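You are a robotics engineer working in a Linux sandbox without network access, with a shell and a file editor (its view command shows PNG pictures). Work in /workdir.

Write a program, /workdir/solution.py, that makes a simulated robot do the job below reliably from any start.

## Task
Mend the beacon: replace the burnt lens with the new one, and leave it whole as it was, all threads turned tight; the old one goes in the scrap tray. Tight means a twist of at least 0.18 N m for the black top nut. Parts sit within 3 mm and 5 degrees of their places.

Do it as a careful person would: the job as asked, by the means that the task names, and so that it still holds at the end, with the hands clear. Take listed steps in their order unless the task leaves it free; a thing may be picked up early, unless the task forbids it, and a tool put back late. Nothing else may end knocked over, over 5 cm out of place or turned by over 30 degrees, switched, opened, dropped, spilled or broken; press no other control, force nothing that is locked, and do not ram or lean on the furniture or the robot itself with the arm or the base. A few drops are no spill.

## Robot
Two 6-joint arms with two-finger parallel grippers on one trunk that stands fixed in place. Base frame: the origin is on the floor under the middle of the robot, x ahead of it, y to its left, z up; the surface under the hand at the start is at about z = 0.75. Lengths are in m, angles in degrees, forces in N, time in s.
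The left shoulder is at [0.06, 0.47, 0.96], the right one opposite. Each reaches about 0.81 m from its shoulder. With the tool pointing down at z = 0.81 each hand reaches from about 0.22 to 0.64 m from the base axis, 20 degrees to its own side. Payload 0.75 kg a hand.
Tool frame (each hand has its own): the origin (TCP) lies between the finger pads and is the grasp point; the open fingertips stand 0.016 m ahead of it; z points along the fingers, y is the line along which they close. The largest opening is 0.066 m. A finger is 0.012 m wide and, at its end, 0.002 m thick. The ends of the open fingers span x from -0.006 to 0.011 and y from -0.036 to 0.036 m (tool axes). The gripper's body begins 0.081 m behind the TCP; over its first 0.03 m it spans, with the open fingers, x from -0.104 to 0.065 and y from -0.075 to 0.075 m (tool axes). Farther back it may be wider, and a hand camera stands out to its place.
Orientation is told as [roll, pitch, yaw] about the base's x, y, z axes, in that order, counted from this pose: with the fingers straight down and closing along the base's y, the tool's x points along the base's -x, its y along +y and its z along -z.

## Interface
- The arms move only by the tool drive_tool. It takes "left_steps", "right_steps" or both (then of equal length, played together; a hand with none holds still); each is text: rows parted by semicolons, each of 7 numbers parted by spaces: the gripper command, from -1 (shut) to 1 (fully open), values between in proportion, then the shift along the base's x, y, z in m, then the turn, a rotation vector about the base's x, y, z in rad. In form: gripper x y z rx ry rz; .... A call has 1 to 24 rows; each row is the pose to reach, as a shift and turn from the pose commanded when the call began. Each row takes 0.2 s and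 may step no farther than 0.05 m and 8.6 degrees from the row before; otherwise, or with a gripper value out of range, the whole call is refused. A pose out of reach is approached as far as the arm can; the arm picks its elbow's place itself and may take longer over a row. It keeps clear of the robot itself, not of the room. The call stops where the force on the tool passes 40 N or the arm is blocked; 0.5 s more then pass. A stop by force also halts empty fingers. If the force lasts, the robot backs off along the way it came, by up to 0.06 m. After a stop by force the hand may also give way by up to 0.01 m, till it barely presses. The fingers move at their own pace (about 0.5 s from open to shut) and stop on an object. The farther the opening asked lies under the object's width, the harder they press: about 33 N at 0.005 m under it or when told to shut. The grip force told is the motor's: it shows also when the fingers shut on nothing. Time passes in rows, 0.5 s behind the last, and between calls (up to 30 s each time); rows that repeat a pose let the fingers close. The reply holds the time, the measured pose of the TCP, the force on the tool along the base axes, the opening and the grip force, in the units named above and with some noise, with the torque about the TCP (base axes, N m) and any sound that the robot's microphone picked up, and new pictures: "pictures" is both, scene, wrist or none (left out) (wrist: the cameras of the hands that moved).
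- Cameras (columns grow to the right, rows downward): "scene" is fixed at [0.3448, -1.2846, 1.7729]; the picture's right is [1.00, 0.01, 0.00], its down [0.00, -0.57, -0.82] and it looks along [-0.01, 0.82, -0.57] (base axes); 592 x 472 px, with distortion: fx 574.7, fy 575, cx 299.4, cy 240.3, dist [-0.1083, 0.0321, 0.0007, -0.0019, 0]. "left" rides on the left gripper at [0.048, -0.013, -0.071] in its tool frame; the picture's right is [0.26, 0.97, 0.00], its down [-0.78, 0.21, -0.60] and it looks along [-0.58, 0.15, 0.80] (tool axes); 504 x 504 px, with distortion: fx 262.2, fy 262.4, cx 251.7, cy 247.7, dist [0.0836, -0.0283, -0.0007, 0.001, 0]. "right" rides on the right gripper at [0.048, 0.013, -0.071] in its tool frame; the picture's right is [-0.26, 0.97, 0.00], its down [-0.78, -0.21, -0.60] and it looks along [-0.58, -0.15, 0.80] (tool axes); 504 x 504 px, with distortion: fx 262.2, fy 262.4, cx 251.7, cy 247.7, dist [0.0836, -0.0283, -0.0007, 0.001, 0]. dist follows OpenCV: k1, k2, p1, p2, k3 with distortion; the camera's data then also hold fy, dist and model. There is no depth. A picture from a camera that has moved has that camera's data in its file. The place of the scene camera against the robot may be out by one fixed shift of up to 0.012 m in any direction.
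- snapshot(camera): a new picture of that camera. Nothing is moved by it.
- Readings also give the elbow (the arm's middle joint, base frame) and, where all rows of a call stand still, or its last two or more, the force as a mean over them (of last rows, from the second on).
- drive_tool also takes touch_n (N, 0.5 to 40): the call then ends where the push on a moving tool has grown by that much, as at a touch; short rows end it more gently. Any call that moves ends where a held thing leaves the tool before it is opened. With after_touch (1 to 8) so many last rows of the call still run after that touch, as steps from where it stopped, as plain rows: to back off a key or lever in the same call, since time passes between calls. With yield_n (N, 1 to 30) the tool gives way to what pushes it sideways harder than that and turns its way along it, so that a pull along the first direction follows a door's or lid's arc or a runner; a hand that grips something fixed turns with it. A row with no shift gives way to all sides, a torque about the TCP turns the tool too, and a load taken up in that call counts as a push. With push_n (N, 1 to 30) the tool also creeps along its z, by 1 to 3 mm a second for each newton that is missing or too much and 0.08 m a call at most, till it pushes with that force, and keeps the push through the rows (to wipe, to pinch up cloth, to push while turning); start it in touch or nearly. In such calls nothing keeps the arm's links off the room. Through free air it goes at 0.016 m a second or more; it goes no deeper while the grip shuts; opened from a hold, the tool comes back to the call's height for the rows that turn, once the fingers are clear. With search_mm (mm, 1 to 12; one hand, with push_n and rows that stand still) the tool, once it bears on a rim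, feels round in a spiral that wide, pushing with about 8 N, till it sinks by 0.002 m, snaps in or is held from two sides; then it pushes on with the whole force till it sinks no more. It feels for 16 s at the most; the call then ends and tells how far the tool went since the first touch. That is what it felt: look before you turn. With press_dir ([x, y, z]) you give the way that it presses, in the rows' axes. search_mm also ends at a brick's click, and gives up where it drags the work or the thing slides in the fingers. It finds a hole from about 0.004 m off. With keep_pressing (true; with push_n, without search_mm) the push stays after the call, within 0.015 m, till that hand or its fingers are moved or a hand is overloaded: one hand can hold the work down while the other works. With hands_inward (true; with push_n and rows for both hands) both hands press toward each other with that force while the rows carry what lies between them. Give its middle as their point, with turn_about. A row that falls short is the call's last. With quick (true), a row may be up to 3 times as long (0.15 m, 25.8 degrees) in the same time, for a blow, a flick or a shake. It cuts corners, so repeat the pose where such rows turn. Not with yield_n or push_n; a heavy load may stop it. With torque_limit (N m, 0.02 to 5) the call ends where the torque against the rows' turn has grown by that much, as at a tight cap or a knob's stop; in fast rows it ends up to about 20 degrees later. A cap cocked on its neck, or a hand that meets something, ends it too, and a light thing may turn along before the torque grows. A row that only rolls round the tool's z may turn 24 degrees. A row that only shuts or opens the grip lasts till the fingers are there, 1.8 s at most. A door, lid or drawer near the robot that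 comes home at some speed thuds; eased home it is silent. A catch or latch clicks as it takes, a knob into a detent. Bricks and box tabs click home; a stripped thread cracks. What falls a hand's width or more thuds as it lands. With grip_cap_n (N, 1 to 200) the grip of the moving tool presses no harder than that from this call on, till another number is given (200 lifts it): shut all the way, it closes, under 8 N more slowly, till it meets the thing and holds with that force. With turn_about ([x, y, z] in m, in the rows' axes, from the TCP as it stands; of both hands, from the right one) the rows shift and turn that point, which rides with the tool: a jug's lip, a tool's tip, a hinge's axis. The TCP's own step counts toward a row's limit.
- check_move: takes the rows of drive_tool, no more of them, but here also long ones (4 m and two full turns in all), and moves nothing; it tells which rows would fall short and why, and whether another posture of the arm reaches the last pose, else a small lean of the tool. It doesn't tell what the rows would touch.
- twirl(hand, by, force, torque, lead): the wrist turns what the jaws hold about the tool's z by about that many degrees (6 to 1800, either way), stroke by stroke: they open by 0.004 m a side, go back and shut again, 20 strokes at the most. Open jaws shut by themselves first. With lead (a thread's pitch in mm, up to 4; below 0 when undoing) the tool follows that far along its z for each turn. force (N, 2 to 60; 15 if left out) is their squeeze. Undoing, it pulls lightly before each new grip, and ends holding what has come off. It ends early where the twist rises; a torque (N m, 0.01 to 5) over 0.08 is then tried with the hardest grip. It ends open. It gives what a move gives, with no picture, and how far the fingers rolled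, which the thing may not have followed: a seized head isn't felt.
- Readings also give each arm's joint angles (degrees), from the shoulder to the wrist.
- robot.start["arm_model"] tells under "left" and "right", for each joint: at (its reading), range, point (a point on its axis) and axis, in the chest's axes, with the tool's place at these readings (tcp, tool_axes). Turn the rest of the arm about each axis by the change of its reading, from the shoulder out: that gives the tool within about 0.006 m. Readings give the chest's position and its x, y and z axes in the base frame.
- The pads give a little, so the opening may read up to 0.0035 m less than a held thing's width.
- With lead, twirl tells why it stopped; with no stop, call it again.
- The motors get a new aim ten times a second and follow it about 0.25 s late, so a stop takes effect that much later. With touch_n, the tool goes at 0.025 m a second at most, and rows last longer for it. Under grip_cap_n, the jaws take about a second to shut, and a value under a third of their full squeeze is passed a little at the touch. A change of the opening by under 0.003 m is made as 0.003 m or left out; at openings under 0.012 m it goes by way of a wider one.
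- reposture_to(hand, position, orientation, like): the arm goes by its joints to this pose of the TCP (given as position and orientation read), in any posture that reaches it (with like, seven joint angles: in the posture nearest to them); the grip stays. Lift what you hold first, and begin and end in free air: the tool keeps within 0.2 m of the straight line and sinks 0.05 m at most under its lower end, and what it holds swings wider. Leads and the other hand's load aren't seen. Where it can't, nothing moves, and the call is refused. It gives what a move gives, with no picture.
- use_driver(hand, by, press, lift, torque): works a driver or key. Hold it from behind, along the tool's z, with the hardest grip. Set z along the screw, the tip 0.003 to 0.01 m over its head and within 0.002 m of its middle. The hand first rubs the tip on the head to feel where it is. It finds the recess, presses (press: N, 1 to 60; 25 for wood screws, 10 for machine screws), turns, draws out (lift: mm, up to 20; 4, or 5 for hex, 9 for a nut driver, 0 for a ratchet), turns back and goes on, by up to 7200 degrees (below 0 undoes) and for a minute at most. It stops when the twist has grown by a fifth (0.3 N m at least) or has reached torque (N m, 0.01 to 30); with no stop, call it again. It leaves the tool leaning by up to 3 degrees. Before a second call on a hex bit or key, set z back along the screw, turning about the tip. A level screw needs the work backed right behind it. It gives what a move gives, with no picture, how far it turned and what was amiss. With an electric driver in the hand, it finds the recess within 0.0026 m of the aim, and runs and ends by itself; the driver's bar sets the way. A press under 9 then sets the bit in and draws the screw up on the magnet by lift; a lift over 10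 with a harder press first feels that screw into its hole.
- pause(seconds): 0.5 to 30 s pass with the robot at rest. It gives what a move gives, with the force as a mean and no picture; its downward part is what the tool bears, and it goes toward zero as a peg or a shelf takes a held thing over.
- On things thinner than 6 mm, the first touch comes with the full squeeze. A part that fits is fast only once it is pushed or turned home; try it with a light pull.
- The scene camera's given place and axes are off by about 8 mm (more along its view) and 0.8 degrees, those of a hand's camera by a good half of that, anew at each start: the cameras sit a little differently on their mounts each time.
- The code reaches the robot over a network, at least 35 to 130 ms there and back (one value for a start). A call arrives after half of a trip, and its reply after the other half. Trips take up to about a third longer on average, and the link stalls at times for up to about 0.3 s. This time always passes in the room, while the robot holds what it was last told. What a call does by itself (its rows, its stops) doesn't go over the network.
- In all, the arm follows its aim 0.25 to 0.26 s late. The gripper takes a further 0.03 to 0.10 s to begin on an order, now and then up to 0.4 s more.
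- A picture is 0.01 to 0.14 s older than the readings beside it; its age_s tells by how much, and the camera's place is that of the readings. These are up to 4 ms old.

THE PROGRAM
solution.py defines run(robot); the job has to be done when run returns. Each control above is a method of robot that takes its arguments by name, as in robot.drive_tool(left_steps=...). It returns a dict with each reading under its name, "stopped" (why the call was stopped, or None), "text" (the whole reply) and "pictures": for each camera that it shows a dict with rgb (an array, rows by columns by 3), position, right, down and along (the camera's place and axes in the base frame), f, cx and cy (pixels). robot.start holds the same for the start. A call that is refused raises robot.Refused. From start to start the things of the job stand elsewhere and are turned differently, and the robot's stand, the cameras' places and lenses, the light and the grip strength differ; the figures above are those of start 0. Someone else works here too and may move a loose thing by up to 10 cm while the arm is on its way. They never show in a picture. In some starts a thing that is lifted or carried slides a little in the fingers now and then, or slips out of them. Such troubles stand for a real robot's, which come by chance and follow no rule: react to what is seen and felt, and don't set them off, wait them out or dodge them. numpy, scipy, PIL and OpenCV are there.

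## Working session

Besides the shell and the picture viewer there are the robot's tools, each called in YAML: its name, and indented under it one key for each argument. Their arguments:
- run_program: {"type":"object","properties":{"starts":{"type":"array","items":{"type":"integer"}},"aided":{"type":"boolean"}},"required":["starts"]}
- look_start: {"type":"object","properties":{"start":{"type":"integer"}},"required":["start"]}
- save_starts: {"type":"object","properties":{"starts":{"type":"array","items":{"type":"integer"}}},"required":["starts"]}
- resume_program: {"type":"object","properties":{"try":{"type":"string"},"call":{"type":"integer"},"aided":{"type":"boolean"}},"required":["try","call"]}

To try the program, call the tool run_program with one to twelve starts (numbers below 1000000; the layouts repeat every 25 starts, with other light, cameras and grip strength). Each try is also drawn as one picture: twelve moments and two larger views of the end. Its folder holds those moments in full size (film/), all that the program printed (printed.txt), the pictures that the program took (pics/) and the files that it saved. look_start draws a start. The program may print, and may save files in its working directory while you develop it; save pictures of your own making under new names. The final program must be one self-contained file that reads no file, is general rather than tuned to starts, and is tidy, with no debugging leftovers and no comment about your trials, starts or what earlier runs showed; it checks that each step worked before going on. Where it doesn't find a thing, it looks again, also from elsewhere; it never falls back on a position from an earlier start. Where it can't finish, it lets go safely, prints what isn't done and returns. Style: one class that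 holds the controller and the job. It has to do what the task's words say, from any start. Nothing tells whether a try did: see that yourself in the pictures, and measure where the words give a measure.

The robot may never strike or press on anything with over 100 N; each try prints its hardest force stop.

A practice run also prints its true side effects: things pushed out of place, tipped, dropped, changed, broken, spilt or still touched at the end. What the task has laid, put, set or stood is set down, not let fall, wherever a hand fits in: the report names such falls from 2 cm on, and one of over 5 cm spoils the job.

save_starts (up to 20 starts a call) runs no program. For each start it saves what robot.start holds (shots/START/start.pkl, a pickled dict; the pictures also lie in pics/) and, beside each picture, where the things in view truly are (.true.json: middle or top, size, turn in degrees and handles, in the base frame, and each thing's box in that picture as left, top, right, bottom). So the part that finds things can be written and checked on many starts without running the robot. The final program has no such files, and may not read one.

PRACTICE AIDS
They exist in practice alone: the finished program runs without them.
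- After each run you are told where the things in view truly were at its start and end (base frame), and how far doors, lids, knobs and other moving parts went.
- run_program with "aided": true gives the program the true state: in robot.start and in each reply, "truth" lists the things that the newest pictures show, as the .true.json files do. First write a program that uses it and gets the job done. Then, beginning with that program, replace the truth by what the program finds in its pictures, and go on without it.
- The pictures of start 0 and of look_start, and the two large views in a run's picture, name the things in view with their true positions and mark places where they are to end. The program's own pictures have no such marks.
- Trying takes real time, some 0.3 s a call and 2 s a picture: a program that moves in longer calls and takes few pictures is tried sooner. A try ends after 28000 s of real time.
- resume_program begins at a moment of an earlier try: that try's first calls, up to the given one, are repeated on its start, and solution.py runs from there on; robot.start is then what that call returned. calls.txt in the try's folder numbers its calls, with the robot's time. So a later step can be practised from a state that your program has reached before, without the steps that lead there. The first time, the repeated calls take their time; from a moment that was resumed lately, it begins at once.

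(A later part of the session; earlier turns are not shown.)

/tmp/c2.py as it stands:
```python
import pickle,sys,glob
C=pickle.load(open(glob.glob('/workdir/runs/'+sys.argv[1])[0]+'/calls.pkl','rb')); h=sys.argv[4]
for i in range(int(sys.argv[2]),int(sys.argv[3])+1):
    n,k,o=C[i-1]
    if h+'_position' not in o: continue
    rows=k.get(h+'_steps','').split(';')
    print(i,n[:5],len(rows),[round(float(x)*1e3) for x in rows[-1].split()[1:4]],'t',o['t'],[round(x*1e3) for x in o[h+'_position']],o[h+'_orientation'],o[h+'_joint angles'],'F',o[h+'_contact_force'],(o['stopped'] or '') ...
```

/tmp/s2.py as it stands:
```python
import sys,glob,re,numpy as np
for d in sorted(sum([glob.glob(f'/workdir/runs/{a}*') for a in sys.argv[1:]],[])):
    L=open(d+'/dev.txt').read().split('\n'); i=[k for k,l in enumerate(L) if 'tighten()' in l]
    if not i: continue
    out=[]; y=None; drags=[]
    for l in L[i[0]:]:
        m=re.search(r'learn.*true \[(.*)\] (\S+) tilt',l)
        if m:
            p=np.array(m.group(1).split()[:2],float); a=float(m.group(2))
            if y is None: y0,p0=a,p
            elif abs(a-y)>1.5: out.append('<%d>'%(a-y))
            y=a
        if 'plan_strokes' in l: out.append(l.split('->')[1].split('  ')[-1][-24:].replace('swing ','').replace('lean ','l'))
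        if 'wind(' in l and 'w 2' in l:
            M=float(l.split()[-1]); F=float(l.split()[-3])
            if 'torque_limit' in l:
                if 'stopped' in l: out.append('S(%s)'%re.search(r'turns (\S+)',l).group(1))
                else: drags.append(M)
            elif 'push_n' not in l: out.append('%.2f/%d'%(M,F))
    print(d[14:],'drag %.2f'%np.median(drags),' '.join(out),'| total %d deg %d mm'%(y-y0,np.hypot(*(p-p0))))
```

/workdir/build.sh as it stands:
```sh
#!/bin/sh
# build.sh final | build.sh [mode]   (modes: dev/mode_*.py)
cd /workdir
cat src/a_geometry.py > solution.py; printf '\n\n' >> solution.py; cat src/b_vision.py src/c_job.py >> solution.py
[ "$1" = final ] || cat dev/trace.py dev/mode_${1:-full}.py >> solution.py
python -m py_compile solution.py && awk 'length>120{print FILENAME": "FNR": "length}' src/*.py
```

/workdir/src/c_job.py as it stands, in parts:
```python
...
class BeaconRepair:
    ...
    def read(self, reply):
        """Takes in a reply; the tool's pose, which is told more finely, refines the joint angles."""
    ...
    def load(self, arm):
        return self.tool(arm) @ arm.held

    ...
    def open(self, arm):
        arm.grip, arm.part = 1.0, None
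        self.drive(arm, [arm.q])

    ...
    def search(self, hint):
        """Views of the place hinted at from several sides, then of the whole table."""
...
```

run_program:
  starts: [260,262,263,264,265,266,267,268,269,270,271,273]

```text
start 260: the program ran to its end; ended at 791 s after 468 calls; force stops 0; side effects: none; picture: runs/030_start260/film.png
truly, at the start (base frame, m): beacon base middle [0.348, 0.157, 0.863], turned -137.0 degrees; green lens middle [0.348, 0.157, 0.832], turned -137.0 degrees; red lens middle [0.348, 0.156, 0.896], turned -137.0 degrees; white sounder middle [0.348, 0.156, 0.924], turned -137.0 degrees; black top nut middle [0.348, 0.156, 0.947], turned -137.0 degrees; burnt lens middle [0.348, 0.157, 0.864], turned -137.0 degrees; col scrap top [0.357, -0.109, 0.754], turned 78.0 degrees; scrap tray middle [0.357, -0.109, 0.764], turned 78.0 degrees; case screw middle [0.522, 0.223, 0.768], turned 10.0 degrees; steel parts dish middle [0.54, 0.235, 0.771], turned -90.0 degrees; case screw middle [0.56, 0.217, 0.768], turned 125.0 degrees; hard drive middle [0.542, -0.135, 0.76], turned -89.0 degrees; patch lead middle [0.553, 0.059, 0.753]
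truly, at the end (base frame, m): beacon base middle [0.351, 0.161, 0.833], turned -148.0 degrees; green lens middle [0.351, 0.161, 0.802], turned -148.0 degrees; new lens middle [0.351, 0.16, 0.834], turned -96.0 degrees; red lens middle [0.351, 0.162, 0.866], turned -148.0 degrees; white sounder middle [0.351, 0.162, 0.894], turned -148.0 degrees; black top nut middle [0.351, 0.161, 0.917], turned 74.0 degrees; burnt lens middle [0.355, -0.111, 0.77], turned -178.0 degrees; col scrap top [0.357, -0.109, 0.754], turned 78.0 degrees; scrap tray middle [0.357, -0.109, 0.764], turned 78.0 degrees; case screw middle [0.522, 0.223, 0.768], turned 10.0 degrees
truly, parts that move: cable tester power switch slides from 0 (shut) to 12 (open) mm: 0 at the start, 0 to 0 on the way, 0 at the end; label print button slides from 0 (shut) to 2 (open) mm: -0 at the start, -0 to -0 on the way, -0 at the end; cable test button slides from 0 (shut) to 2 (open) mm: -0 at the start, -0 to -0 on the way, -0 at the end
The beacon is mended.

start 262: the program ran to its end; ended at 834 s after 478 calls; force stops 0; side effects: none; picture: runs/030_start262/film.png
truly, at the start (base frame, m): beacon base middle [0.39, 0.182, 0.863], turned -83.0 degrees; green lens middle [0.39, 0.182, 0.832], turned -83.0 degrees; new lens middle [0.388, 0.175, 0.766], turned -102.0 degrees; red lens middle [0.39, 0.182, 0.896], turned -83.0 degrees; white sounder middle [0.39, 0.182, 0.924], turned -83.0 degrees; black top nut middle [0.39, 0.182, 0.947], turned -83.0 degrees; burnt lens middle [0.39, 0.182, 0.864], turned -83.0 degrees; col scrap top [0.348, -0.009, 0.754], turned 100.0 degrees; scrap tray middle [0.348, -0.009, 0.764], turned 100.0 degrees; hard drive middle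 [0.542, -0.085, 0.76], turned -89.0 degrees; flat screwdriver middle [0.57, 0.63, 1.295], turned -90.0 degrees; steel parts dish middle [0.54, 0.285, 0.771], turned -90.0 degrees; patch lead middle [0.553, 0.109, 0.753]; hard drive middle [0.543, -0.216, 0.76], turned -91.0 degrees
truly, at the end (base frame, m): beacon base middle [0.394, 0.181, 0.833], turned -83.0 degrees; green lens middle [0.394, 0.181, 0.802], turned -83.0 degrees; new lens middle [0.394, 0.181, 0.834], turned -104.0 degrees; red lens middle [0.395, 0.181, 0.866], turned -83.0 degrees; white sounder middle [0.394, 0.181, 0.894], turned -90.0 degrees; black top nut middle [0.394, 0.181, 0.917], turned 143.0 degrees; burnt lens middle [0.353, -0.008, 0.77], turned -127.0 degrees; col scrap top [0.348, -0.009, 0.754], turned 100.0 degrees; case screw middle [0.522, 0.273, 0.768], turned 10.0 degrees; cross screwdriver middle [0.485, -0.505, 0.765], turned -86.0 degrees
truly, parts that move: label print button slides from 0 (shut) to 2 (open) mm: -0 at the start, -0 to -0 on the way, -0 at the end; cable tester power switch slides from 0 (shut) to 12 (open) mm: 0 at the start, 0 to 0 on the way, 0 at the end
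The beacon is mended.

start 263: the program ran to its end; ended at 740 s after 498 calls; force stops 0; side effects: none; picture: runs/030_start263/film.png
truly, at the start (base frame, m): beacon base middle [0.307, 0.008, 0.833], turned -58.0 degrees; green lens middle [0.307, 0.008, 0.802], turned -58.0 degrees; new lens middle [0.304, 0.188, 0.766], turned -84.0 degrees; red lens middle [0.307, 0.008, 0.866], turned -58.0 degrees; white sounder middle [0.307, 0.008, 0.894], turned -58.0 degrees; black top nut middle [0.307, 0.008, 0.917], turned -58.0 degrees; burnt lens middle [0.307, 0.008, 0.834], turned -58.0 degrees; col scrap top [0.342, -0.147, 0.754], turned -91.0 degrees; case screw middle [0.522, 0.223, 0.768], turned 10.0 degrees; scrap tray middle [0.342, -0.147, 0.764], turned -91.0 degrees; steel parts dish middle [0.54, 0.235, 0.771], turned -90.0 degrees; case screw middle [0.56, 0.217, 0.768], turned 125.0 degrees; patch lead middle [0.552, 0.059, 0.753]; case screw middle [0.55, 0.255, 0.768], turned -70.0 degrees; left patch plug middle [0.618, 0.06, 0.757], turned -90.0 degrees; hard drive middle [0.542, -0.135, 0.76], turned -88.0 degrees
truly, at the end (base frame, m): beacon base middle [0.298, 0.012, 0.833], turned -70.0 degrees; green lens middle [0.299, 0.011, 0.802], turned -70.0 degrees; new lens middle [0.299, 0.012, 0.834], turned -54.0 degrees; red lens middle [0.299, 0.012, 0.866], turned -24.0 degrees; white sounder middle [0.298, 0.013, 0.894], turned -71.0 degrees; black top nut middle [0.298, 0.012, 0.917], turned 115.0 degrees; burnt lens middle [0.342, -0.152, 0.77], turned -79.0 degrees; col scrap top [0.342, -0.147, 0.754], turned -91.0 degrees; scrap tray middle [0.342, -0.147, 0.764], turned -91.0 degrees
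truly, parts that move: label print button slides from 0 (shut) to 2 (open) mm: -0 at the start, -0 to -0 on the way, -0 at the end; dock clone button slides from 0 (shut) to 2 (open) mm: -0 at the start, -0 to -0 on the way, -0 at the end; cable test button slides from 0 (shut) to 2 (open) mm: -0 at the start, -0 to -0 on the way, -0 at the end; cable tester power switch slides from 0 (shut) to 12 (open) mm: 0 at the start, 0 to 0 on the way, 0 at the end
The beacon is mended.

start 264: the program ran to its end; ended at 701 s after 435 calls; force stops 0; side effects: none; picture: runs/030_start264/film.png
truly, at the start (base frame, m): beacon base middle [0.287, 0.132, 0.833], turned -88.0 degrees; green lens middle [0.287, 0.132, 0.802], turned -88.0 degrees; new lens middle [0.632, 0.113, 0.768], turned 117.0 degrees; red lens middle [0.287, 0.132, 0.866], turned -88.0 degrees; white sounder middle [0.287, 0.132, 0.894], turned -88.0 degrees; black top nut middle [0.287, 0.132, 0.917], turned -88.0 degrees; burnt lens middle [0.287, 0.132, 0.834], turned -88.0 degrees; col scrap top [0.286, -0.061, 0.754], turned -102.0 degrees; scrap tray middle [0.286, -0.061, 0.764], turned -102.0 degrees; patch lead middle [0.502, 0.009, 0.753]; steel parts dish middle [0.49, 0.185, 0.771], turned -90.0 degrees; case screw middle [0.51, 0.167, 0.768], turned 125.0 degrees; hard drive middle [0.492, -0.185, 0.76], turned -89.0 degrees; left patch plug middle [0.568, 0.01, 0.757], turned -90.0 degrees; case screw middle [0.5, 0.205, 0.768], turned -70.0 degrees; right patch plug middle [0.568, -0.09, 0.757], turned -90.0 degrees
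truly, at the end (base frame, m): beacon base middle [0.29, 0.135, 0.833], turned -84.0 degrees; green lens middle [0.29, 0.135, 0.802], turned -84.0 degrees; new lens middle [0.289, 0.136, 0.834], turned 22.0 degrees; red lens middle [0.29, 0.136, 0.866], turned -54.0 degrees; white sounder middle [0.289, 0.136, 0.894], turned -87.0 degrees; black top nut middle [0.29, 0.135, 0.917], turned 155.0 degrees; burnt lens middle [0.285, -0.059, 0.77], turned -111.0 degrees; col scrap top [0.286, -0.061, 0.754], turned -102.0 degrees; scrap tray middle [0.286, -0.061, 0.764], turned -102.0 degrees; hard drive middle [0.493, -0.316, 0.76], turned -91.0 degrees; case screw middle [0.472, 0.173, 0.768], turned 10.0 degrees; hard drive middle [0.492, -0.445, 0.76], turned -89.0 degrees; case screw middle [0.5, 0.205, 0.768], turned -70.0 degrees; steel parts dish middle [0.49, 0.185, 0.771], turned -90.0 degrees; hard drive middle [0.492, -0.185, 0.76], turned -89.0 degrees
truly, parts that move: cable tester power switch slides from 0 (shut) to 12 (open) mm: 0 at the start, 0 to 0 on the way, 0 at the end; desk lamp switch slides from 0 (shut) to 2 (open) mm: -0 at the start, -0 to -0 on the way, -0 at the end; cable test button slides from 0 (shut) to 2 (open) mm: -0 at the start, -0 to -0 on the way, -0 at the end
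Trouble: the red lens isn't where it was.
The beacon is mended.

start 265: the program ran to its end; ended at 655 s after 427 calls; force stops 0; side effects: none; picture: runs/030_start265/film.png
truly, at the start (base frame, m): beacon base middle [0.396, 0.24, 0.833], turned -117.0 degrees; green lens middle [0.395, 0.239, 0.802], turned -116.0 degrees; new lens middle [0.608, 0.184, 0.77], turned 158.0 degrees; red lens middle [0.395, 0.239, 0.866], turned -116.0 degrees; white sounder middle [0.395, 0.239, 0.894], turned -116.0 degrees; black top nut middle [0.396, 0.24, 0.917], turned -114.0 degrees; burnt lens middle [0.395, 0.239, 0.834], turned -116.0 degrees; col scrap top [0.397, 0.038, 0.754], turned -164.0 degrees; scrap tray middle [0.397, 0.038, 0.764], turned -164.0 degrees; flat screwdriver middle [0.67, 0.63, 1.295], turned -90.0 degrees
truly, at the end (base frame, m): beacon base middle [0.388, 0.241, 0.833], turned -120.0 degrees; green lens middle [0.388, 0.241, 0.802], turned -120.0 degrees; new lens middle [0.388, 0.242, 0.834], turned 62.0 degrees; red lens middle [0.389, 0.241, 0.866], turned -120.0 degrees; white sounder middle [0.389, 0.241, 0.894], turned -120.0 degrees; black top nut middle [0.388, 0.241, 0.917], turned 66.0 degrees; burnt lens middle [0.396, 0.038, 0.77], turned -136.0 degrees; col scrap top [0.397, 0.038, 0.754], turned -164.0 degrees
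The beacon is mended.

start 266: the program ran to its end; ended at 703 s after 464 calls; force stops 0; side effects: none; picture: runs/030_start266/film.png
truly, at the start (base frame, m): beacon base middle [0.439, -0.078, 0.833], turned -80.0 degrees; green lens middle [0.439, -0.078, 0.802], turned -80.0 degrees; new lens middle [0.44, 0.02, 0.766], turned -91.0 degrees; red lens middle [0.439, -0.078, 0.866], turned -80.0 degrees; white sounder middle [0.439, -0.078, 0.894], turned -80.0 degrees; black top nut middle [0.439, -0.078, 0.917], turned -80.0 degrees; burnt lens middle [0.439, -0.078, 0.834], turned -80.0 degrees; col scrap top [0.454, -0.249, 0.754], turned -104.0 degrees; scrap tray middle [0.454, -0.249, 0.764], turned -104.0 degrees; case screw middle [0.622, 0.173, 0.768], turned 10.0 degrees; steel parts dish middle [0.64, 0.185, 0.771], turned -90.0 degrees; patch lead middle [0.652, 0.009, 0.753]; case screw middle [0.66, 0.167, 0.768], turned 125.0 degrees; hard drive middle [0.643, -0.316, 0.76], turned -91.0 degrees; hard drive middle [0.642, -0.185, 0.76], turned -89.0 degrees; hard drive middle [0.642, -0.445, 0.76], turned -89.0 degrees
truly, at the end (base frame, m): beacon base middle [0.43, -0.083, 0.833], turned -80.0 degrees; green lens middle [0.43, -0.083, 0.802], turned -80.0 degrees; new lens middle [0.43, -0.084, 0.834], turned -50.0 degrees; red lens middle [0.43, -0.083, 0.866], turned -36.0 degrees; white sounder middle [0.429, -0.083, 0.894], turned -81.0 degrees; black top nut middle [0.43, -0.083, 0.917], turned 146.0 degrees; burnt lens middle [0.456, -0.252, 0.77], turned -99.0 degrees; col scrap top [0.454, -0.249, 0.754], turned -104.0 degrees; scrap tray middle [0.454, -0.249, 0.764], turned -104.0 degrees
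truly, parts that move: dock clone button slides from 0 (shut) to 2 (open) mm: -0 at the start, -0 to -0 on the way, -0 at the end; label print button slides from 0 (shut) to 2 (open) mm: -0 at the start, -0 to -0 on the way, -0 at the end; dock test button slides from 0 (shut) to 2 (open) mm: -0 at the start, -0 to -0 on the way, -0 at the end; dock erase button slides from 0 (shut) to 2 (open) mm: -0 at the start, -0 to -0 on the way, -0 at the end; cable tester power switch slides from 0 (shut) to 12 (open) mm: 0 at the start, 0 to 0 on the way, 0 at the end
The beacon is mended.

start 267: the program ran to its end; ended at 673 s after 445 calls; force stops 0; side effects: none; picture: runs/030_start267/film.png
truly, at the start (base frame, m): beacon base middle [0.337, -0.041, 0.833], turned -104.0 degrees; green lens middle [0.337, -0.041, 0.802], turned -104.0 degrees; new lens middle [0.375, 0.135, 0.766], turned -105.0 degrees; red lens middle [0.337, -0.041, 0.866], turned -104.0 degrees; white sounder middle [0.337, -0.041, 0.894], turned -104.0 degrees; black top nut middle [0.337, -0.041, 0.917], turned -104.0 degrees; burnt lens middle [0.337, -0.041, 0.834], turned -104.0 degrees; col scrap top [0.372, -0.242, 0.754], turned -106.0 degrees; case screw middle [0.522, 0.173, 0.768], turned 10.0 degrees; steel parts dish middle [0.54, 0.185, 0.771], turned -90.0 degrees; patch lead middle [0.552, 0.009, 0.753]; case screw middle [0.56, 0.167, 0.768], turned 125.0 degrees; case screw middle [0.55, 0.205, 0.768], turned -70.0 degrees; scrap tray middle [0.372, -0.242, 0.764], turned -106.0 degrees; left patch plug middle [0.618, 0.01, 0.757], turned -90.0 degrees; right patch plug middle [0.618, -0.09, 0.757], turned -90.0 degrees
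truly, at the end (base frame, m): beacon base middle [0.338, -0.043, 0.833], turned -107.0 degrees; green lens middle [0.338, -0.044, 0.802], turned -107.0 degrees; new lens middle [0.338, -0.044, 0.834], turned -131.0 degrees; red lens middle [0.339, -0.043, 0.866], turned -106.0 degrees; white sounder middle [0.338, -0.043, 0.894], turned -106.0 degrees; black top nut middle [0.338, -0.043, 0.917], turned -170.0 degrees; burnt lens middle [0.372, -0.244, 0.77], turned -125.0 degrees; col scrap top [0.372, -0.242, 0.754], turned -106.0 degrees; scrap tray middle [0.372, -0.242, 0.764], turned -106.0 degrees
truly, parts that move: label print button slides from 0 (shut) to 2 (open) mm: -0 at the start, -0 to -0 on the way, -0 at the end; dock clone button slides from 0 (shut) to 2 (open) mm: -0 at the start, -0 to -0 on the way, -0 at the end; cable tester power switch slides from 0 (shut) to 12 (open) mm: 0 at the start, 0 to 0 on the way, 0 at the end; cable test button slides from 0 (shut) to 2 (open) mm: -0 at the start, -0 to -0 on the way, -0 at the end
The beacon is mended.

start 268: the program ran to its end; ended at 753 s after 471 calls; force stops 0; side effects: none; picture: runs/030_start268/film.png
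truly, at the start (base frame, m): beacon base middle [0.382, 0.096, 0.833], turned -92.0 degrees; green lens middle [0.382, 0.097, 0.802], turned -92.0 degrees; new lens middle [0.508, 0.253, 0.789], turned 43.0 degrees; red lens middle [0.382, 0.096, 0.866], turned -92.0 degrees; white sounder middle [0.382, 0.096, 0.894], turned -92.0 degrees; black top nut middle [0.382, 0.096, 0.917], turned -92.0 degrees; burnt lens middle [0.382, 0.096, 0.834], turned -92.0 degrees; col scrap top [0.323, -0.173, 0.754], turned -75.0 degrees; case screw middle [0.472, 0.273, 0.768], turned 10.0 degrees; steel parts dish middle [0.49, 0.285, 0.771], turned -90.0 degrees; case screw middle [0.5, 0.305, 0.768], turned -70.0 degrees; scrap tray middle [0.323, -0.173, 0.764], turned -75.0 degrees; case screw middle [0.547, 0.28, 0.768], turned 122.0 degrees; patch lead middle [0.502, 0.109, 0.753]; hard drive middle [0.492, -0.085, 0.76], turned -88.0 degrees; left patch plug middle [0.568, 0.11, 0.757], turned -90.0 degrees
truly, at the end (base frame, m): beacon base middle [0.379, 0.099, 0.833], turned -97.0 degrees; green lens middle [0.379, 0.099, 0.802], turned -97.0 degrees; new lens middle [0.379, 0.099, 0.834], turned -35.0 degrees; red lens middle [0.379, 0.099, 0.866], turned -97.0 degrees; white sounder middle [0.378, 0.099, 0.894], turned -96.0 degrees; black top nut middle [0.379, 0.099, 0.917], turned 101.0 degrees; burnt lens middle [0.324, -0.174, 0.77], turned -138.0 degrees; col scrap top [0.323, -0.173, 0.754], turned -75.0 degrees; scrap tray middle [0.323, -0.173, 0.764], turned -75.0 degrees; case screw middle [0.472, 0.273, 0.768], turned 10.0 degrees; cross screwdriver middle [0.435, -0.505, 0.765], turned -86.0 degrees; steel parts dish middle [0.49, 0.285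, 0.771], turned -90.0 degrees; case screw middle [0.5, 0.305, 0.768], turned -70.0 degrees; hard drive middle [0.492, -0.345, 0.76], turned -89.0 degrees; hard drive middle [0.493, -0.216, 0.76], turned -91.0 degrees
truly, parts that move: cable tester power switch slides from 0 (shut) to 12 (open) mm: 0 at the start, 0 to 0 on the way, 0 at the end; cable test button slides from 0 (shut) to 2 (open) mm: -0 at the start, -0 to -0 on the way, -0 at the end; dock clone button slides from 0 (shut) to 2 (open) mm: -0 at the start, -0 to -0 on the way, -0 at the end; dock test button slides from 0 (shut) to 2 (open) mm: -0 at the start, -0 to -0 on the way, -0 at the end; label print button slides from 0 (shut) to 2 (open) mm: -0 at the start, -0 to -0 on the way, -0 at the end
The beacon is mended.

start 269: the program ran to its end; ended at 715 s after 453 calls; force stops 0; side effects: none; picture: runs/030_start269/film.png
truly, at the start (base frame, m): beacon base middle [0.407, 0.132, 0.833], turned -98.0 degrees; green lens middle [0.406, 0.132, 0.802], turned -101.0 degrees; new lens middle [0.307, 0.034, 0.766], turned -152.0 degrees; red lens middle [0.406, 0.132, 0.866], turned -101.0 degrees; white sounder middle [0.406, 0.132, 0.894], turned -101.0 degrees; black top nut middle [0.407, 0.132, 0.917], turned -95.0 degrees; burnt lens middle [0.406, 0.132, 0.834], turned -101.0 degrees; col scrap top [0.419, -0.108, 0.754], turned 174.0 degrees; scrap tray middle [0.419, -0.108, 0.764], turned 174.0 degrees; patch lead middle [0.602, 0.009, 0.753]; hard drive middle [0.592, -0.185, 0.76], turned -89.0 degrees; case screw middle [0.6, 0.205, 0.768], turned -70.0 degrees; steel parts dish middle [0.59, 0.185, 0.771], turned -90.0 degrees; case screw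 middle [0.61, 0.167, 0.768], turned 125.0 degrees; left patch plug middle [0.668, 0.01, 0.757], turned -90.0 degrees; right patch plug middle [0.668, -0.09, 0.757], turned -90.0 degrees
truly, at the end (base frame, m): beacon base middle [0.387, 0.128, 0.833], turned -118.0 degrees; green lens middle [0.387, 0.128, 0.802], turned -122.0 degrees; new lens middle [0.387, 0.128, 0.834], turned -126.0 degrees; red lens middle [0.387, 0.127, 0.866], turned -145.0 degrees; white sounder middle [0.386, 0.128, 0.894], turned -122.0 degrees; black top nut middle [0.387, 0.128, 0.917], turned 88.0 degrees; burnt lens middle [0.417, -0.107, 0.77], turned -108.0 degrees; col scrap top [0.419, -0.108, 0.754], turned 174.0 degrees; scrap tray middle [0.419, -0.108, 0.764], turned 174.0 degrees
Trouble: the new lens isn't where it was.
The beacon is mended.

start 270: the program ran to its end; ended at 680 s after 431 calls; force stops 0; side effects: none; picture: runs/030_start270/film.png
truly, at the start (base frame, m): beacon base middle [0.355, 0.028, 0.833], turned -97.0 degrees; green lens middle [0.355, 0.028, 0.802], turned -97.0 degrees; new lens middle [0.366, 0.124, 0.766], turned -82.0 degrees; red lens middle [0.355, 0.028, 0.866], turned -97.0 degrees; white sounder middle [0.355, 0.028, 0.894], turned -97.0 degrees; black top nut middle [0.355, 0.028, 0.917], turned -97.0 degrees; burnt lens middle [0.355, 0.028, 0.834], turned -97.0 degrees; col scrap top [0.282, -0.232, 0.754], turned -95.0 degrees; scrap tray middle [0.282, -0.232, 0.764], turned -95.0 degrees; case screw middle [0.472, 0.173, 0.768], turned 10.0 degrees; hard drive middle [0.492, -0.185, 0.76], turned -88.0 degrees; steel parts dish middle [0.49, 0.185, 0.771], turned -90.0 degrees; case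 screw middle [0.5, 0.205, 0.768], turned -70.0 degrees; case screw middle [0.51, 0.167, 0.768], turned 125.0 degrees; patch lead middle [0.502, 0.009, 0.753]; hard drive middle [0.493, -0.316, 0.76], turned -91.0 degrees
truly, at the end (base frame, m): beacon base middle [0.355, 0.035, 0.833], turned -95.0 degrees; green lens middle [0.355, 0.035, 0.802], turned -95.0 degrees; new lens middle [0.355, 0.034, 0.834], turned 164.0 degrees; red lens middle [0.355, 0.035, 0.866], turned -94.0 degrees; white sounder middle [0.355, 0.034, 0.894], turned -95.0 degrees; black top nut middle [0.355, 0.035, 0.917], turned 132.0 degrees; burnt lens middle [0.284, -0.233, 0.77], turned -94.0 degrees; col scrap top [0.283, -0.232, 0.754], turned -95.0 degrees; scrap tray middle [0.283, -0.232, 0.764], turned -95.0 degrees; hard drive middle [0.493, -0.316, 0.76], turned -91.0 degrees; case screw middle [0.472, 0.173, 0.768], turned 10.0 degrees; hard drive middle [0.492, -0.445, 0.76], turned -89.0 degrees; flat screwdriver middle [0.52, 0.53, 1.295], turned -90.0 degrees; case screw middle [0.5, 0.205, 0.768], turned -70.0 degrees; steel parts dish middle [0.49, 0.185, 0.771], turned -90.0 degrees; hard drive middle [0.492, -0.185, 0.76], turned -88.0 degrees
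truly, parts that move: cable tester power switch slides from 0 (shut) to 12 (open) mm: 0 at the start, 0 to 0 on the way, 0 at the end; label print button slides from 0 (shut) to 2 (open) mm: -0 at the start, -0 to -0 on the way, -0 at the end; cable test button slides from 0 (shut) to 2 (open) mm: -0 at the start, -0 to -0 on the way, -0 at the end; dock clone button slides from 0 (shut) to 2 (open) mm: -0 at the start, -0 to -0 on the way, -0 at the end
The beacon is mended.

start 271: the program ran to its end; ended at 807 s after 509 calls; force stops 0; side effects: none; picture: runs/030_start271/film.png
truly, at the start (base frame, m): beacon base middle [0.404, 0.084, 0.833], turned -122.0 degrees; green lens middle [0.404, 0.084, 0.802], turned -122.0 degrees; new lens middle [0.494, 0.208, 0.766], turned -108.0 degrees; red lens middle [0.404, 0.084, 0.866], turned -122.0 degrees; white sounder middle [0.404, 0.084, 0.894], turned -122.0 degrees; black top nut middle [0.404, 0.084, 0.917], turned -122.0 degrees; burnt lens middle [0.404, 0.084, 0.834], turned -122.0 degrees; col scrap top [0.442, -0.111, 0.754], turned -70.0 degrees; scrap tray middle [0.442, -0.111, 0.764], turned -70.0 degrees; hard drive middle [0.642, -0.035, 0.76], turned -88.0 degrees; hard drive middle [0.643, -0.166, 0.76], turned -91.0 degrees
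truly, at the end (base frame, m): beacon base middle [0.386, 0.088, 0.833], turned -148.0 degrees; green lens middle [0.386, 0.087, 0.802], turned -148.0 degrees; new lens middle [0.386, 0.087, 0.834], turned -162.0 degrees; red lens middle [0.385, 0.087, 0.866], turned -149.0 degrees; white sounder middle [0.385, 0.088, 0.894], turned -171.0 degrees; black top nut middle [0.386, 0.088, 0.917], turned 46.0 degrees; burnt lens middle [0.44, -0.113, 0.77], turned -30.0 degrees; col scrap top [0.442, -0.111, 0.754], turned -70.0 degrees; scrap tray middle [0.442, -0.111, 0.764], turned -70.0 degrees
truly, parts that move: cable tester power switch slides from 0 (shut) to 12 (open) mm: 0 at the start, 0 to 0 on the way, 0 at the end; cable test button slides from 0 (shut) to 2 (open) mm: -0 at the start, -0 to -0 on the way, -0 at the end; dock clone button slides from 0 (shut) to 2 (open) mm: -0 at the start, -0 to -0 on the way, -0 at the end; label print button slides from 0 (shut) to 2 (open) mm: -0 at the start, -0 to -0 on the way, -0 at the end
Trouble: the new lens isn't where it was.
Trouble: the sounder didn't slide home.
The beacon is mended.

start 273: the program ran to its end; ended at 696 s after 471 calls; force stops 0; side effects: none; picture: runs/030_start273/film.png
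truly, at the start (base frame, m): beacon base middle [0.488, 0.125, 0.833], turned -102.0 degrees; green lens middle [0.488, 0.125, 0.802], turned -102.0 degrees; new lens middle [0.472, 0.218, 0.766], turned -74.0 degrees; red lens middle [0.488, 0.125, 0.866], turned -102.0 degrees; white sounder middle [0.488, 0.125, 0.894], turned -102.0 degrees; black top nut middle [0.488, 0.125, 0.917], turned -102.0 degrees; burnt lens middle [0.488, 0.125, 0.834], turned -102.0 degrees; col scrap top [0.386, -0.149, 0.754], turned -88.0 degrees; scrap tray middle [0.386, -0.149, 0.764], turned -88.0 degrees; hard drive middle [0.642, -0.085, 0.76], turned -89.0 degrees; hard drive middle [0.643, -0.216, 0.76], turned -91.0 degrees; patch lead middle [0.653, 0.109, 0.753]
truly, at the end (base frame, m): beacon base middle [0.474, 0.129, 0.833], turned -118.0 degrees; green lens middle [0.474, 0.129, 0.802], turned -118.0 degrees; new lens middle [0.474, 0.128, 0.834], turned -48.0 degrees; red lens middle [0.474, 0.129, 0.866], turned -118.0 degrees; white sounder middle [0.474, 0.129, 0.894], turned -96.0 degrees; black top nut middle [0.474, 0.129, 0.917], turned 96.0 degrees; burnt lens middle [0.384, -0.149, 0.77], turned -146.0 degrees; col scrap top [0.386, -0.149, 0.754], turned -88.0 degrees; scrap tray middle [0.386, -0.149, 0.764], turned -88.0 degrees
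truly, parts that move: cable tester power switch slides from 0 (shut) to 12 (open) mm: 0 at the start, 0 to 0 on the way, 0 at the end; dock clone button slides from 0 (shut) to 2 (open) mm: -0 at the start, -0 to -0 on the way, -0 at the end
The beacon is mended.
```

```bash
cd /workdir && cp solution.py dev/final_030.py && ./build.sh
```

```text
(no output)
```

run_program:
  starts: [269,271,273,263]
  aided: true

```text
start 269: the program ran to its end; ended at 753 s after 472 calls; force stops 0; side effects: none; picture: runs/031_start269/film.png
truly, at the start (base frame, m): beacon base middle [0.407, 0.132, 0.833], turned -98.0 degrees; green lens middle [0.406, 0.132, 0.802], turned -101.0 degrees; new lens middle [0.307, 0.034, 0.766], turned -152.0 degrees; red lens middle [0.406, 0.132, 0.866], turned -101.0 degrees; white sounder middle [0.406, 0.132, 0.894], turned -101.0 degrees; black top nut middle [0.407, 0.132, 0.917], turned -95.0 degrees; burnt lens middle [0.406, 0.132, 0.834], turned -101.0 degrees; col scrap top [0.419, -0.108, 0.754], turned 174.0 degrees; scrap tray middle [0.419, -0.108, 0.764], turned 174.0 degrees; patch lead middle [0.602, 0.009, 0.753]; hard drive middle [0.592, -0.185, 0.76], turned -89.0 degrees; case screw middle [0.6, 0.205, 0.768], turned -70.0 degrees; steel parts dish middle [0.59, 0.185, 0.771], turned -90.0 degrees; case screw middle [0.61, 0.167, 0.768], turned 125.0 degrees; left patch plug middle [0.668, 0.01, 0.757], turned -90.0 degrees; right patch plug middle [0.668, -0.09, 0.757], turned -90.0 degrees
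truly, at the end (base frame, m): beacon base middle [0.401, 0.132, 0.833], turned -104.0 degrees; green lens middle [0.402, 0.133, 0.802], turned -107.0 degrees; new lens middle [0.402, 0.132, 0.834], turned -137.0 degrees; red lens middle [0.401, 0.133, 0.866], turned -105.0 degrees; white sounder middle [0.401, 0.133, 0.894], turned -105.0 degrees; black top nut middle [0.401, 0.132, 0.917], turned 102.0 degrees; burnt lens middle [0.418, -0.109, 0.77], turned -144.0 degrees; col scrap top [0.419, -0.108, 0.754], turned 174.0 degrees; scrap tray middle [0.419, -0.108, 0.764], turned 174.0 degrees
truly, parts that move: cable test button slides from 0 (shut) to 2 (open) mm: -0 at the start, -0 to -0 on the way, -0 at the end
Trouble: the burnt lens isn't where it was.
The beacon is mended.

start 271: the program ran to its end; ended at 723 s after 459 calls; force stops 0; side effects: none; picture: runs/031_start271/film.png
truly, at the start (base frame, m): beacon base middle [0.404, 0.084, 0.833], turned -122.0 degrees; green lens middle [0.404, 0.084, 0.802], turned -122.0 degrees; new lens middle [0.494, 0.208, 0.766], turned -108.0 degrees; red lens middle [0.404, 0.084, 0.866], turned -122.0 degrees; white sounder middle [0.404, 0.084, 0.894], turned -122.0 degrees; black top nut middle [0.404, 0.084, 0.917], turned -122.0 degrees; burnt lens middle [0.404, 0.084, 0.834], turned -122.0 degrees; col scrap top [0.442, -0.111, 0.754], turned -70.0 degrees; scrap tray middle [0.442, -0.111, 0.764], turned -70.0 degrees; hard drive middle [0.642, -0.035, 0.76], turned -88.0 degrees; hard drive middle [0.643, -0.166, 0.76], turned -91.0 degrees
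truly, at the end (base frame, m): beacon base middle [0.398, 0.088, 0.833], turned -125.0 degrees; green lens middle [0.397, 0.088, 0.802], turned -126.0 degrees; new lens middle [0.397, 0.088, 0.834], turned -159.0 degrees; red lens middle [0.397, 0.088, 0.866], turned -125.0 degrees; white sounder middle [0.397, 0.088, 0.894], turned -151.0 degrees; black top nut middle [0.398, 0.088, 0.917], turned 85.0 degrees; burnt lens middle [0.448, -0.107, 0.77], turned -97.0 degrees; col scrap top [0.442, -0.111, 0.754], turned -70.0 degrees; scrap tray middle [0.442, -0.111, 0.764], turned -70.0 degrees
truly, parts that move: cable tester power switch slides from 0 (shut) to 12 (open) mm: 0 at the start, 0 to 0 on the way, 0 at the end; cable test button slides from 0 (shut) to 2 (open) mm: -0 at the start, -0 to -0 on the way, -0 at the end; dock clone button slides from 0 (shut) to 2 (open) mm: -0 at the start, -0 to -0 on the way, -0 at the end; label print button slides from 0 (shut) to 2 (open) mm: -0 at the start, -0 to -0 on the way, -0 at the end
The beacon is mended.

start 273: the program ran to its end; ended at 750 s after 526 calls; force stops 0; side effects: none; picture: runs/031_start273/film.png
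truly, at the start (base frame, m): beacon base middle [0.488, 0.125, 0.833], turned -102.0 degrees; green lens middle [0.488, 0.125, 0.802], turned -102.0 degrees; new lens middle [0.472, 0.218, 0.766], turned -74.0 degrees; red lens middle [0.488, 0.125, 0.866], turned -102.0 degrees; white sounder middle [0.488, 0.125, 0.894], turned -102.0 degrees; black top nut middle [0.488, 0.125, 0.917], turned -102.0 degrees; burnt lens middle [0.488, 0.125, 0.834], turned -102.0 degrees; col scrap top [0.386, -0.149, 0.754], turned -88.0 degrees; scrap tray middle [0.386, -0.149, 0.764], turned -88.0 degrees; hard drive middle [0.642, -0.085, 0.76], turned -89.0 degrees; hard drive middle [0.643, -0.216, 0.76], turned -91.0 degrees; patch lead middle [0.653, 0.109, 0.753]
truly, at the end (base frame, m): beacon base middle [0.473, 0.12, 0.833], turned -116.0 degrees; green lens middle [0.473, 0.12, 0.802], turned -116.0 degrees; new lens middle [0.474, 0.119, 0.834], turned -42.0 degrees; red lens middle [0.474, 0.119, 0.866], turned -117.0 degrees; white sounder middle [0.474, 0.121, 0.894], turned -116.0 degrees; black top nut middle [0.473, 0.12, 0.917], turned 114.0 degrees; burnt lens middle [0.383, -0.147, 0.77], turned -150.0 degrees; col scrap top [0.386, -0.149, 0.754], turned -88.0 degrees; scrap tray middle [0.386, -0.149, 0.764], turned -88.0 degrees
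truly, parts that move: cable tester power switch slides from 0 (shut) to 12 (open) mm: 0 at the start, 0 to 0 on the way, 0 at the end
Trouble: the burnt lens isn't where it was.
The beacon is mended.

start 263: the program ran to its end; ended at 683 s after 451 calls; force stops 0; side effects: none; picture: runs/031_start263/film.png
truly, at the start (base frame, m): beacon base middle [0.307, 0.008, 0.833], turned -58.0 degrees; green lens middle [0.307, 0.008, 0.802], turned -58.0 degrees; new lens middle [0.304, 0.188, 0.766], turned -84.0 degrees; red lens middle [0.307, 0.008, 0.866], turned -58.0 degrees; white sounder middle [0.307, 0.008, 0.894], turned -58.0 degrees; black top nut middle [0.307, 0.008, 0.917], turned -58.0 degrees; burnt lens middle [0.307, 0.008, 0.834], turned -58.0 degrees; col scrap top [0.342, -0.147, 0.754], turned -91.0 degrees; case screw middle [0.522, 0.223, 0.768], turned 10.0 degrees; scrap tray middle [0.342, -0.147, 0.764], turned -91.0 degrees; steel parts dish middle [0.54, 0.235, 0.771], turned -90.0 degrees; case screw middle [0.56, 0.217, 0.768], turned 125.0 degrees; patch lead middle [0.552, 0.059, 0.753]; case screw middle [0.55, 0.255, 0.768], turned -70.0 degrees; left patch plug middle [0.618, 0.06, 0.757], turned -90.0 degrees; hard drive middle [0.542, -0.135, 0.76], turned -88.0 degrees
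truly, at the end (base frame, m): beacon base middle [0.298, 0.011, 0.833], turned -71.0 degrees; green lens middle [0.298, 0.011, 0.802], turned -71.0 degrees; new lens middle [0.298, 0.012, 0.834], turned -97.0 degrees; red lens middle [0.298, 0.012, 0.866], turned -70.0 degrees; white sounder middle [0.298, 0.011, 0.894], turned -47.0 degrees; black top nut middle [0.298, 0.011, 0.917], turned 149.0 degrees; burnt lens middle [0.342, -0.149, 0.77], turned -81.0 degrees; col scrap top [0.342, -0.147, 0.754], turned -91.0 degrees; scrap tray middle [0.342, -0.147, 0.764], turned -91.0 degrees
truly, parts that move: label print button slides from 0 (shut) to 2 (open) mm: -0 at the start, -0 to -0 on the way, -0 at the end; dock clone button slides from 0 (shut) to 2 (open) mm: -0 at the start, -0 to -0 on the way, -0 at the end; cable test button slides from 0 (shut) to 2 (open) mm: -0 at the start, -0 to -0 on the way, -0 at the end
The beacon is mended.
```

```bash
cd /workdir && python3 /tmp/s2.py 031; cat > /tmp/s3.py <<'E'
import sys,glob,pickle,numpy as np,re
# where does the beacon move? print truth changes with the calls in between
for d in sorted(sum([glob.glob(f'/workdir/runs/{a}') for a in sys.argv[1:]],[])):
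    C=pickle.load(open(d+'/calls.pkl','rb')); L=open(d+'/dev.txt').read().split('\n'); last=None
    print(d[14:])
    for i,(n,k,o) in enumerate(C):
        t=[t for t in o.get('truth',[]) if t['name']=='beacon base']
        if not t: continue
        p=np.r_[np.array(t[0]['centre'][:2])*1e3,t[0]['yaw']]
        if last is not None and (np.abs(p-last[1])[:2].max()>2.5 or abs(p[2]-last[1][2])>2.5):
            print('  calls',last[0]+1,i+1,'moved',p-last[1])
            for l in L:
                if l[:4].strip().isdigit() and last[0]+1<int(l[:4])<=i+1 and re.search(r'(wind|shut|aim|reach|lower|rise)\(',l): print('        ',re.sub(r'stopped in row (\d+).*?(turns|tcp-B)',r'STOP\1 \2',l)[:170])
        last=i,p
E
python3 /tmp/s3.py 031_start273 031_start263 031_start269
```

```text
031_start263 drag 0.05 left 135 l0 <-4> <-2> <-2> <-4> S(0.18) 0.28/0 0.31/4 0.43/0 | total -13 deg 9 mm
031_start269 drag 0.07 left 135 l0 <-3> <-2> S(0.16) <-3> 0.37/0 0.42/0 | total -8 deg 7 mm
031_start271 drag 0.07 left 135 l0 <-4> <-2> S(0.20) <-2> 0.36/2 0.39/2 | total -7 deg 5 mm
031_start273 drag 0.07 left 135 l0 <-4> <-4> S(0.18) 0.41/2 0.40/2 | total -12 deg 12 mm
031_start263
  calls 368 369 moved [-3.  1. -4.]
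          369   558   wind(, -2.3562, 0.3600, torque_limit=0.2000) -> None turns 4.80 tcp-B [ -4.9  -0.2 185.5] w 25.7 Fz 5.2 M 0.04
  calls 420 421 moved [-4.  2. -4.]
          421   642   wind(, -2.3562, 0.2000, torque_limit=0.2000) -> None turns 0.31 tcp-B [ -4.4   1.6 180.5] w 25.7 Fz -0.2 M 0.08
031_start269
  calls 400 401 moved [-4.  0. -3.]
          401   641   wind(, -2.3562, 0.3600, torque_limit=0.2000) -> None turns 4.05 tcp-B [ -5.0  -1.7 184.2] w 25.9 Fz -0.8 M 0.09
  calls 450 451 moved [-2. -1. -3.]
031_start273
  calls 436 437 moved [-3. -2. -4.]
          437   625   wind(, -2.3562, 0.3600, torque_limit=0.2000) -> None turns 4.05 tcp-B [ -4.1  -3.0 189.7] w 25.8 Fz -0.3 M 0.07
  calls 461 462 moved [-4. -2. -4.]
          462   658   wind(, -2.3562, 0.3600, torque_limit=0.2000) -> None turns 2.55 tcp-B [ -5.5  -3.3 185.7] w 25.8 Fz -0.9 M 0.07
```

```bash
cd /workdir && python3 /tmp/c2.py 031_start263 360 374 left | cut -c1-170; python3 - <<'E'
import pickle
C=pickle.load(open('/workdir/runs/031_start263/calls.pkl','rb'))
for i in (369,):
    print(C[i-1][1]['left_steps'].replace(';','\n')); print(C[i-1][2]['text'][:1500])
E
python3 /tmp/c2.py 031_start273 431 440 left | cut -c1-170;  python3 /tmp/c2.py 031_start273 455 464 left | cut -c1-170
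```

```text
360 drive 14 [0, 0, 0] t 546.8 [308, 8, 934] [-2.6, -1.4, 72.0] [62.8, 35.6, 0.0, 61.2, -2.8, 82.3, 135.1] F [-0.6, 0.8, -0.2] 
362 drive 1 [4, 1, -2] t 547.7 [309, 9, 936] [-2.1, -2.2, 72.0] [62.8, 36.3, 0.0, 59.6, -3.0, 84.2, 135.0] F [-2.8, 4.6, -1.1] 
363 drive 1 [2, -3, 0] t 548.4 [311, 5, 937] [-2.5, -1.8, 71.9] [62.8, 36.8, 0.0, 58.6, -3.0, 84.1, 134.9] F [-1.7, 2.9, 0.1] 
364 drive 1 [-2, 4, 0] t 549.3 [310, 8, 936] [-2.0, -2.4, 71.9] [62.7, 36.9, 0.0, 58.5, -3.1, 84.9, 134.8] F [-0.6, 1.6, -0.7] 
365 drive 1 [0, 0, 0] t 550.1 [310, 8, 936] [-2.0, -2.4, 71.8] [62.7, 36.9, 0.0, 58.6, -3.1, 84.8, 134.7] F [0.3, -1.2, 0.8] 
366 drive 1 [-1, 0, 0] t 550.9 [310, 8, 936] [-2.0, -2.4, 71.8] [62.7, 36.9, 0.0, 58.7, -3.1, 84.7, 134.7] F [0.6, -0.4, -0.5] 
367 drive 1 [0, 0, 0] t 551.6 [310, 8, 936] [-1.9, -2.5, 71.8] [62.7, 36.9, 0.0, 58.7, -3.1, 84.8, 134.7] F [-0.5, 0.2, 0.8] 
368 drive 3 [0, 0, 0] t 554.4 [311, 9, 936] [-1.6, -2.6, 71.9] [62.6, 37.0, 0.0, 58.5, -3.0, 85.2, 134.6] F [-0.3, 0.3, 3.0] 
369 drive 14 [0, 0, 0] t 557.9 [305, 8, 935] [-2.8, 1.1, 161.9] [63.1, 37.1, 0.0, 58.4, -2.8, 85.7, -134.8] F [-3.1, 2.1, 5.2] 
370 drive 1 [0, 0, 0] t 558.8 [309, 8, 935] [-2.4, 1.6, 161.6] [62.8, 37.1, 0.0, 58.5, -2.9, 85.0, -135.4] F [0.1, 0.0, 0.3] 
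371 drive 14 [0, 0, 0] t 562.2 [309, 10, 935] [-1.4, -2.9, 71.6] [62.7, 37.1, 0.0, 58.6, -3.0, 85.4, 134.5] F [-2.1, 2.7, -0.5] 
373 drive 1 [-8, 0, 7] t 563.1 [307, 10, 934] [-1.9, -2.3, 72.1] [62.9, 36.2, 0.0, 60.3, -3.0, 83.8, 135.2] F [1.7, -4.8, 0.8] 
374 drive 1 [0, -2, 6] t 563.9 [306, 10, 936] [-1.9, -2.5, 71.5] [63.1, 36.1, 0.0, 59.9, -3.1, 84.4, 134.9] F [-0.1, -0.7, -1.6] 
-1.000000 0.000000 -0.000000 0.000000 0.017840 0.004716 -0.342598
-1.000000 0.000000 -0.000000 0.000000 0.035334 0.009341 -0.678544
-1.000000 0.000000 -0.000000 0.000000 0.052827 0.013965 -1.014490
-1.000000 0.000000 -0.000000 0.000000 0.070321 0.018590 -1.350436
-1.000000 0.000000 -0.000000 0.000000 0.087814 0.023214 -1.686382
-1.000000 0.000000 -0.000000 0.000000 0.105308 0.027838 -2.022329
-1.000000 0.000000 -0.000000 0.000000 0.122802 0.032463 -2.358275
-1.000000 0.000000 -0.000000 0.000000 0.140295 0.037087 -2.694221
-1.000000 0.000000 -0.000000 0.000000 0.157789 0.041712 -3.030167
-1.000000 0.000000 -0.000000 0.000000 -0.151426 -0.040030 2.907978
-1.000000 0.000000 -0.000000 0.000000 -0.133932 -0.035405 2.572032
-1.000000 0.000000 -0.000000 0.000000 -0.116439 -0.030781 2.236086
-1.000000 0.000000 -0.000000 0.000000 -0.098945 -0.026156 1.900140
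-1.000000 0.000000 -0.000000 0.000000 -0.081452 -0.021532 1.564193
t: 557.9
left_position: [0.3049, 0.0082, 0.9352]
left_orientation: [-2.8, 1.1, 161.9]
left_contact_force: [-3.1, 2.1, 5.2]
left_torque: [0.17, -0.02, 0.04]
left_width: 0.0257
left_finger_force: 15.3
left_joint angles: [63.1, 37.1, 0.0, 58.4, -2.8, 85.7, -134.8]
left_elbow: [0.1629, 0.2659, 1.1641]
right_position: [0.2026, -0.3202, 1.0756]
right_orientation: [4.7, -8.7, 54.4]
right_contact_force: [0.0, -0.6, 0.2]
right_torque: [-0.01, 0.0, -0.03]
right_width: 0.0655
right_finger_force: 0.1
right_joint angles: [39.9, -33.9, 0.0, 118.1, 6.7, 88.5, -14.7]
right_elbow: [-0.03, -0.5461, 1.2418]
left joints allow a turn about the tool's z of: [40.0, -310.0]
chest position: [-0.0002, 0.0002, 0.96]
chest axes: [[1.0, 0.0, 0.0002], [0.0, 1.0, -0.0001], [-0.0002, 0.0001, 1.0]]
431 drive 1 [-5, -4, 8] t 615.3 [483, 126, 931] [-0.1, 0.3, 93.0] [39.1, 41.8, 0.0, 50.7, 0.2, 87.3, 132.0] F [5.4, -3.7, 0.3] 
432 drive 2 [1, -1, 5] t 616.3 [482, 125, 936] [-0.1, 0.4, 93.0] [39.2, 41.8, 0.0, 49.7, 0.3, 88.1, 132.1] F [2.7, -2.0, -0.9] 
433 drive 1 [1, 1, 0] t 617.0 [483, 124, 936] [-0.3, 0.5, 93.0] [39.2, 41.8, 0.0, 49.7, 0.2, 87.9, 132.1] F [2.3, -1.5, -0.1] 
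434 drive 1 [0, 1, 0] t 617.8 [484, 126, 936] [-0.6, 0.2, 92.9] [39.2, 41.8, 0.0, 49.7, -0.3, 87.9, 132.1] F [3.5, -2.3, 0.0] 
435 drive 1 [-1, -1, 0] t 618.5 [483, 126, 938] [-0.5, 0.2, 92.9] [39.2, 41.6, 0.0, 49.8, -0.1, 88.1, 132.1] F [-0.4, -0.8, -0.7] 
436 drive 3 [0, 0, 0] t 621.3 [484, 126, 939] [-0.5, 0.3, 93.0] [39.1, 41.6, 0.0, 49.6, -0.1, 88.3, 132.0] F [3.2, -2.8, -0.8] 
437 drive 14 [0, 0, 0] t 624.7 [479, 123, 939] [0.3, 0.1, -177.4] [39.6, 41.6, 0.0, 49.7, 0.1, 88.4, -137.9] F [-1.9, 1.2, -0.3] 
438 drive 1 [0, 0, 0] t 625.6 [479, 122, 939] [0.3, 0.2, -178.0] [39.6, 41.5, 0.0, 49.7, 0.1, 88.4, -138.5] F [1.0, -0.7, -1.6] 
439 drive 14 [0, 0, 0] t 629.0 [481, 122, 942] [-0.5, 0.4, 92.4] [39.6, 41.5, 0.0, 49.2, 0.0, 88.6, 131.9] F [1.8, -1.5, -0.3] 
455 drive 1 [-1, 0, 0] t 648.1 [479, 124, 934] [0.0, 0.5, 92.5] [39.5, 41.3, 0.0, 51.0, 0.4, 87.3, 131.9] F [0.3, -1.7, 0.0] 
456 drive 1 [1, 0, 0] t 648.9 [480, 123, 934] [-0.3, 0.7, 92.5] [39.5, 41.3, 0.0, 51.1, 0.3, 86.9, 131.9] F [3.9, -2.3, 0.2] 
457 drive 1 [0, 1, 0] t 649.7 [480, 124, 934] [-0.2, 0.3, 92.5] [39.5, 41.2, 0.0, 51.1, 0.1, 87.3, 131.9] F [0.9, -0.8, -1.4] 
458 drive 1 [0, -1, 0] t 650.6 [479, 124, 935] [-0.2, 0.3, 92.4] [39.5, 41.2, 0.0, 51.0, 0.1, 87.4, 131.9] F [-0.8, 1.3, -1.5] 
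459 drive 1 [1, 0, 0] t 651.4 [481, 123, 934] [-0.7, 0.6, 92.4] [39.5, 41.2, 0.0, 51.2, 0.0, 86.6, 131.9] F [4.2, -4.0, 0.0] 
460 drive 1 [-1, 0, 0] t 652.2 [479, 124, 934] [-0.2, 0.1, 92.4] [39.6, 41.2, 0.0, 51.2, 0.0, 87.4, 131.9] F [0.3, 0.5, -1.2] 
461 drive 3 [0, 0, 0] t 655.0 [480, 124, 935] [-0.5, 0.3, 92.4] [39.5, 41.1, 0.0, 51.3, -0.1, 87.0, 131.9] F [4.7, -3.3, 0.2] 
462 drive 14 [0, 0, 0] t 658.3 [474, 120, 934] [0.3, -0.1, -177.6] [40.1, 41.0, 0.0, 51.5, 0.3, 87.3, -137.6] F [-1.8, 0.4, -0.9] 
463 drive 1 [0, 0, 0] t 659.3 [476, 120, 934] [0.4, 0.3, -178.2] [40.1, 41.0, 0.0, 51.5, 0.1, 87.0, -138.2] F [3.3, -2.9, -0.5] 
464 drive 14 [0, 0, 0] t 662.6 [476, 120, 936] [-0.6, 0.5, 92.2] [40.0, 40.9, 0.0, 51.4, 0.1, 86.9, 132.2] F [3.7, -2.5, -0.4] 
```

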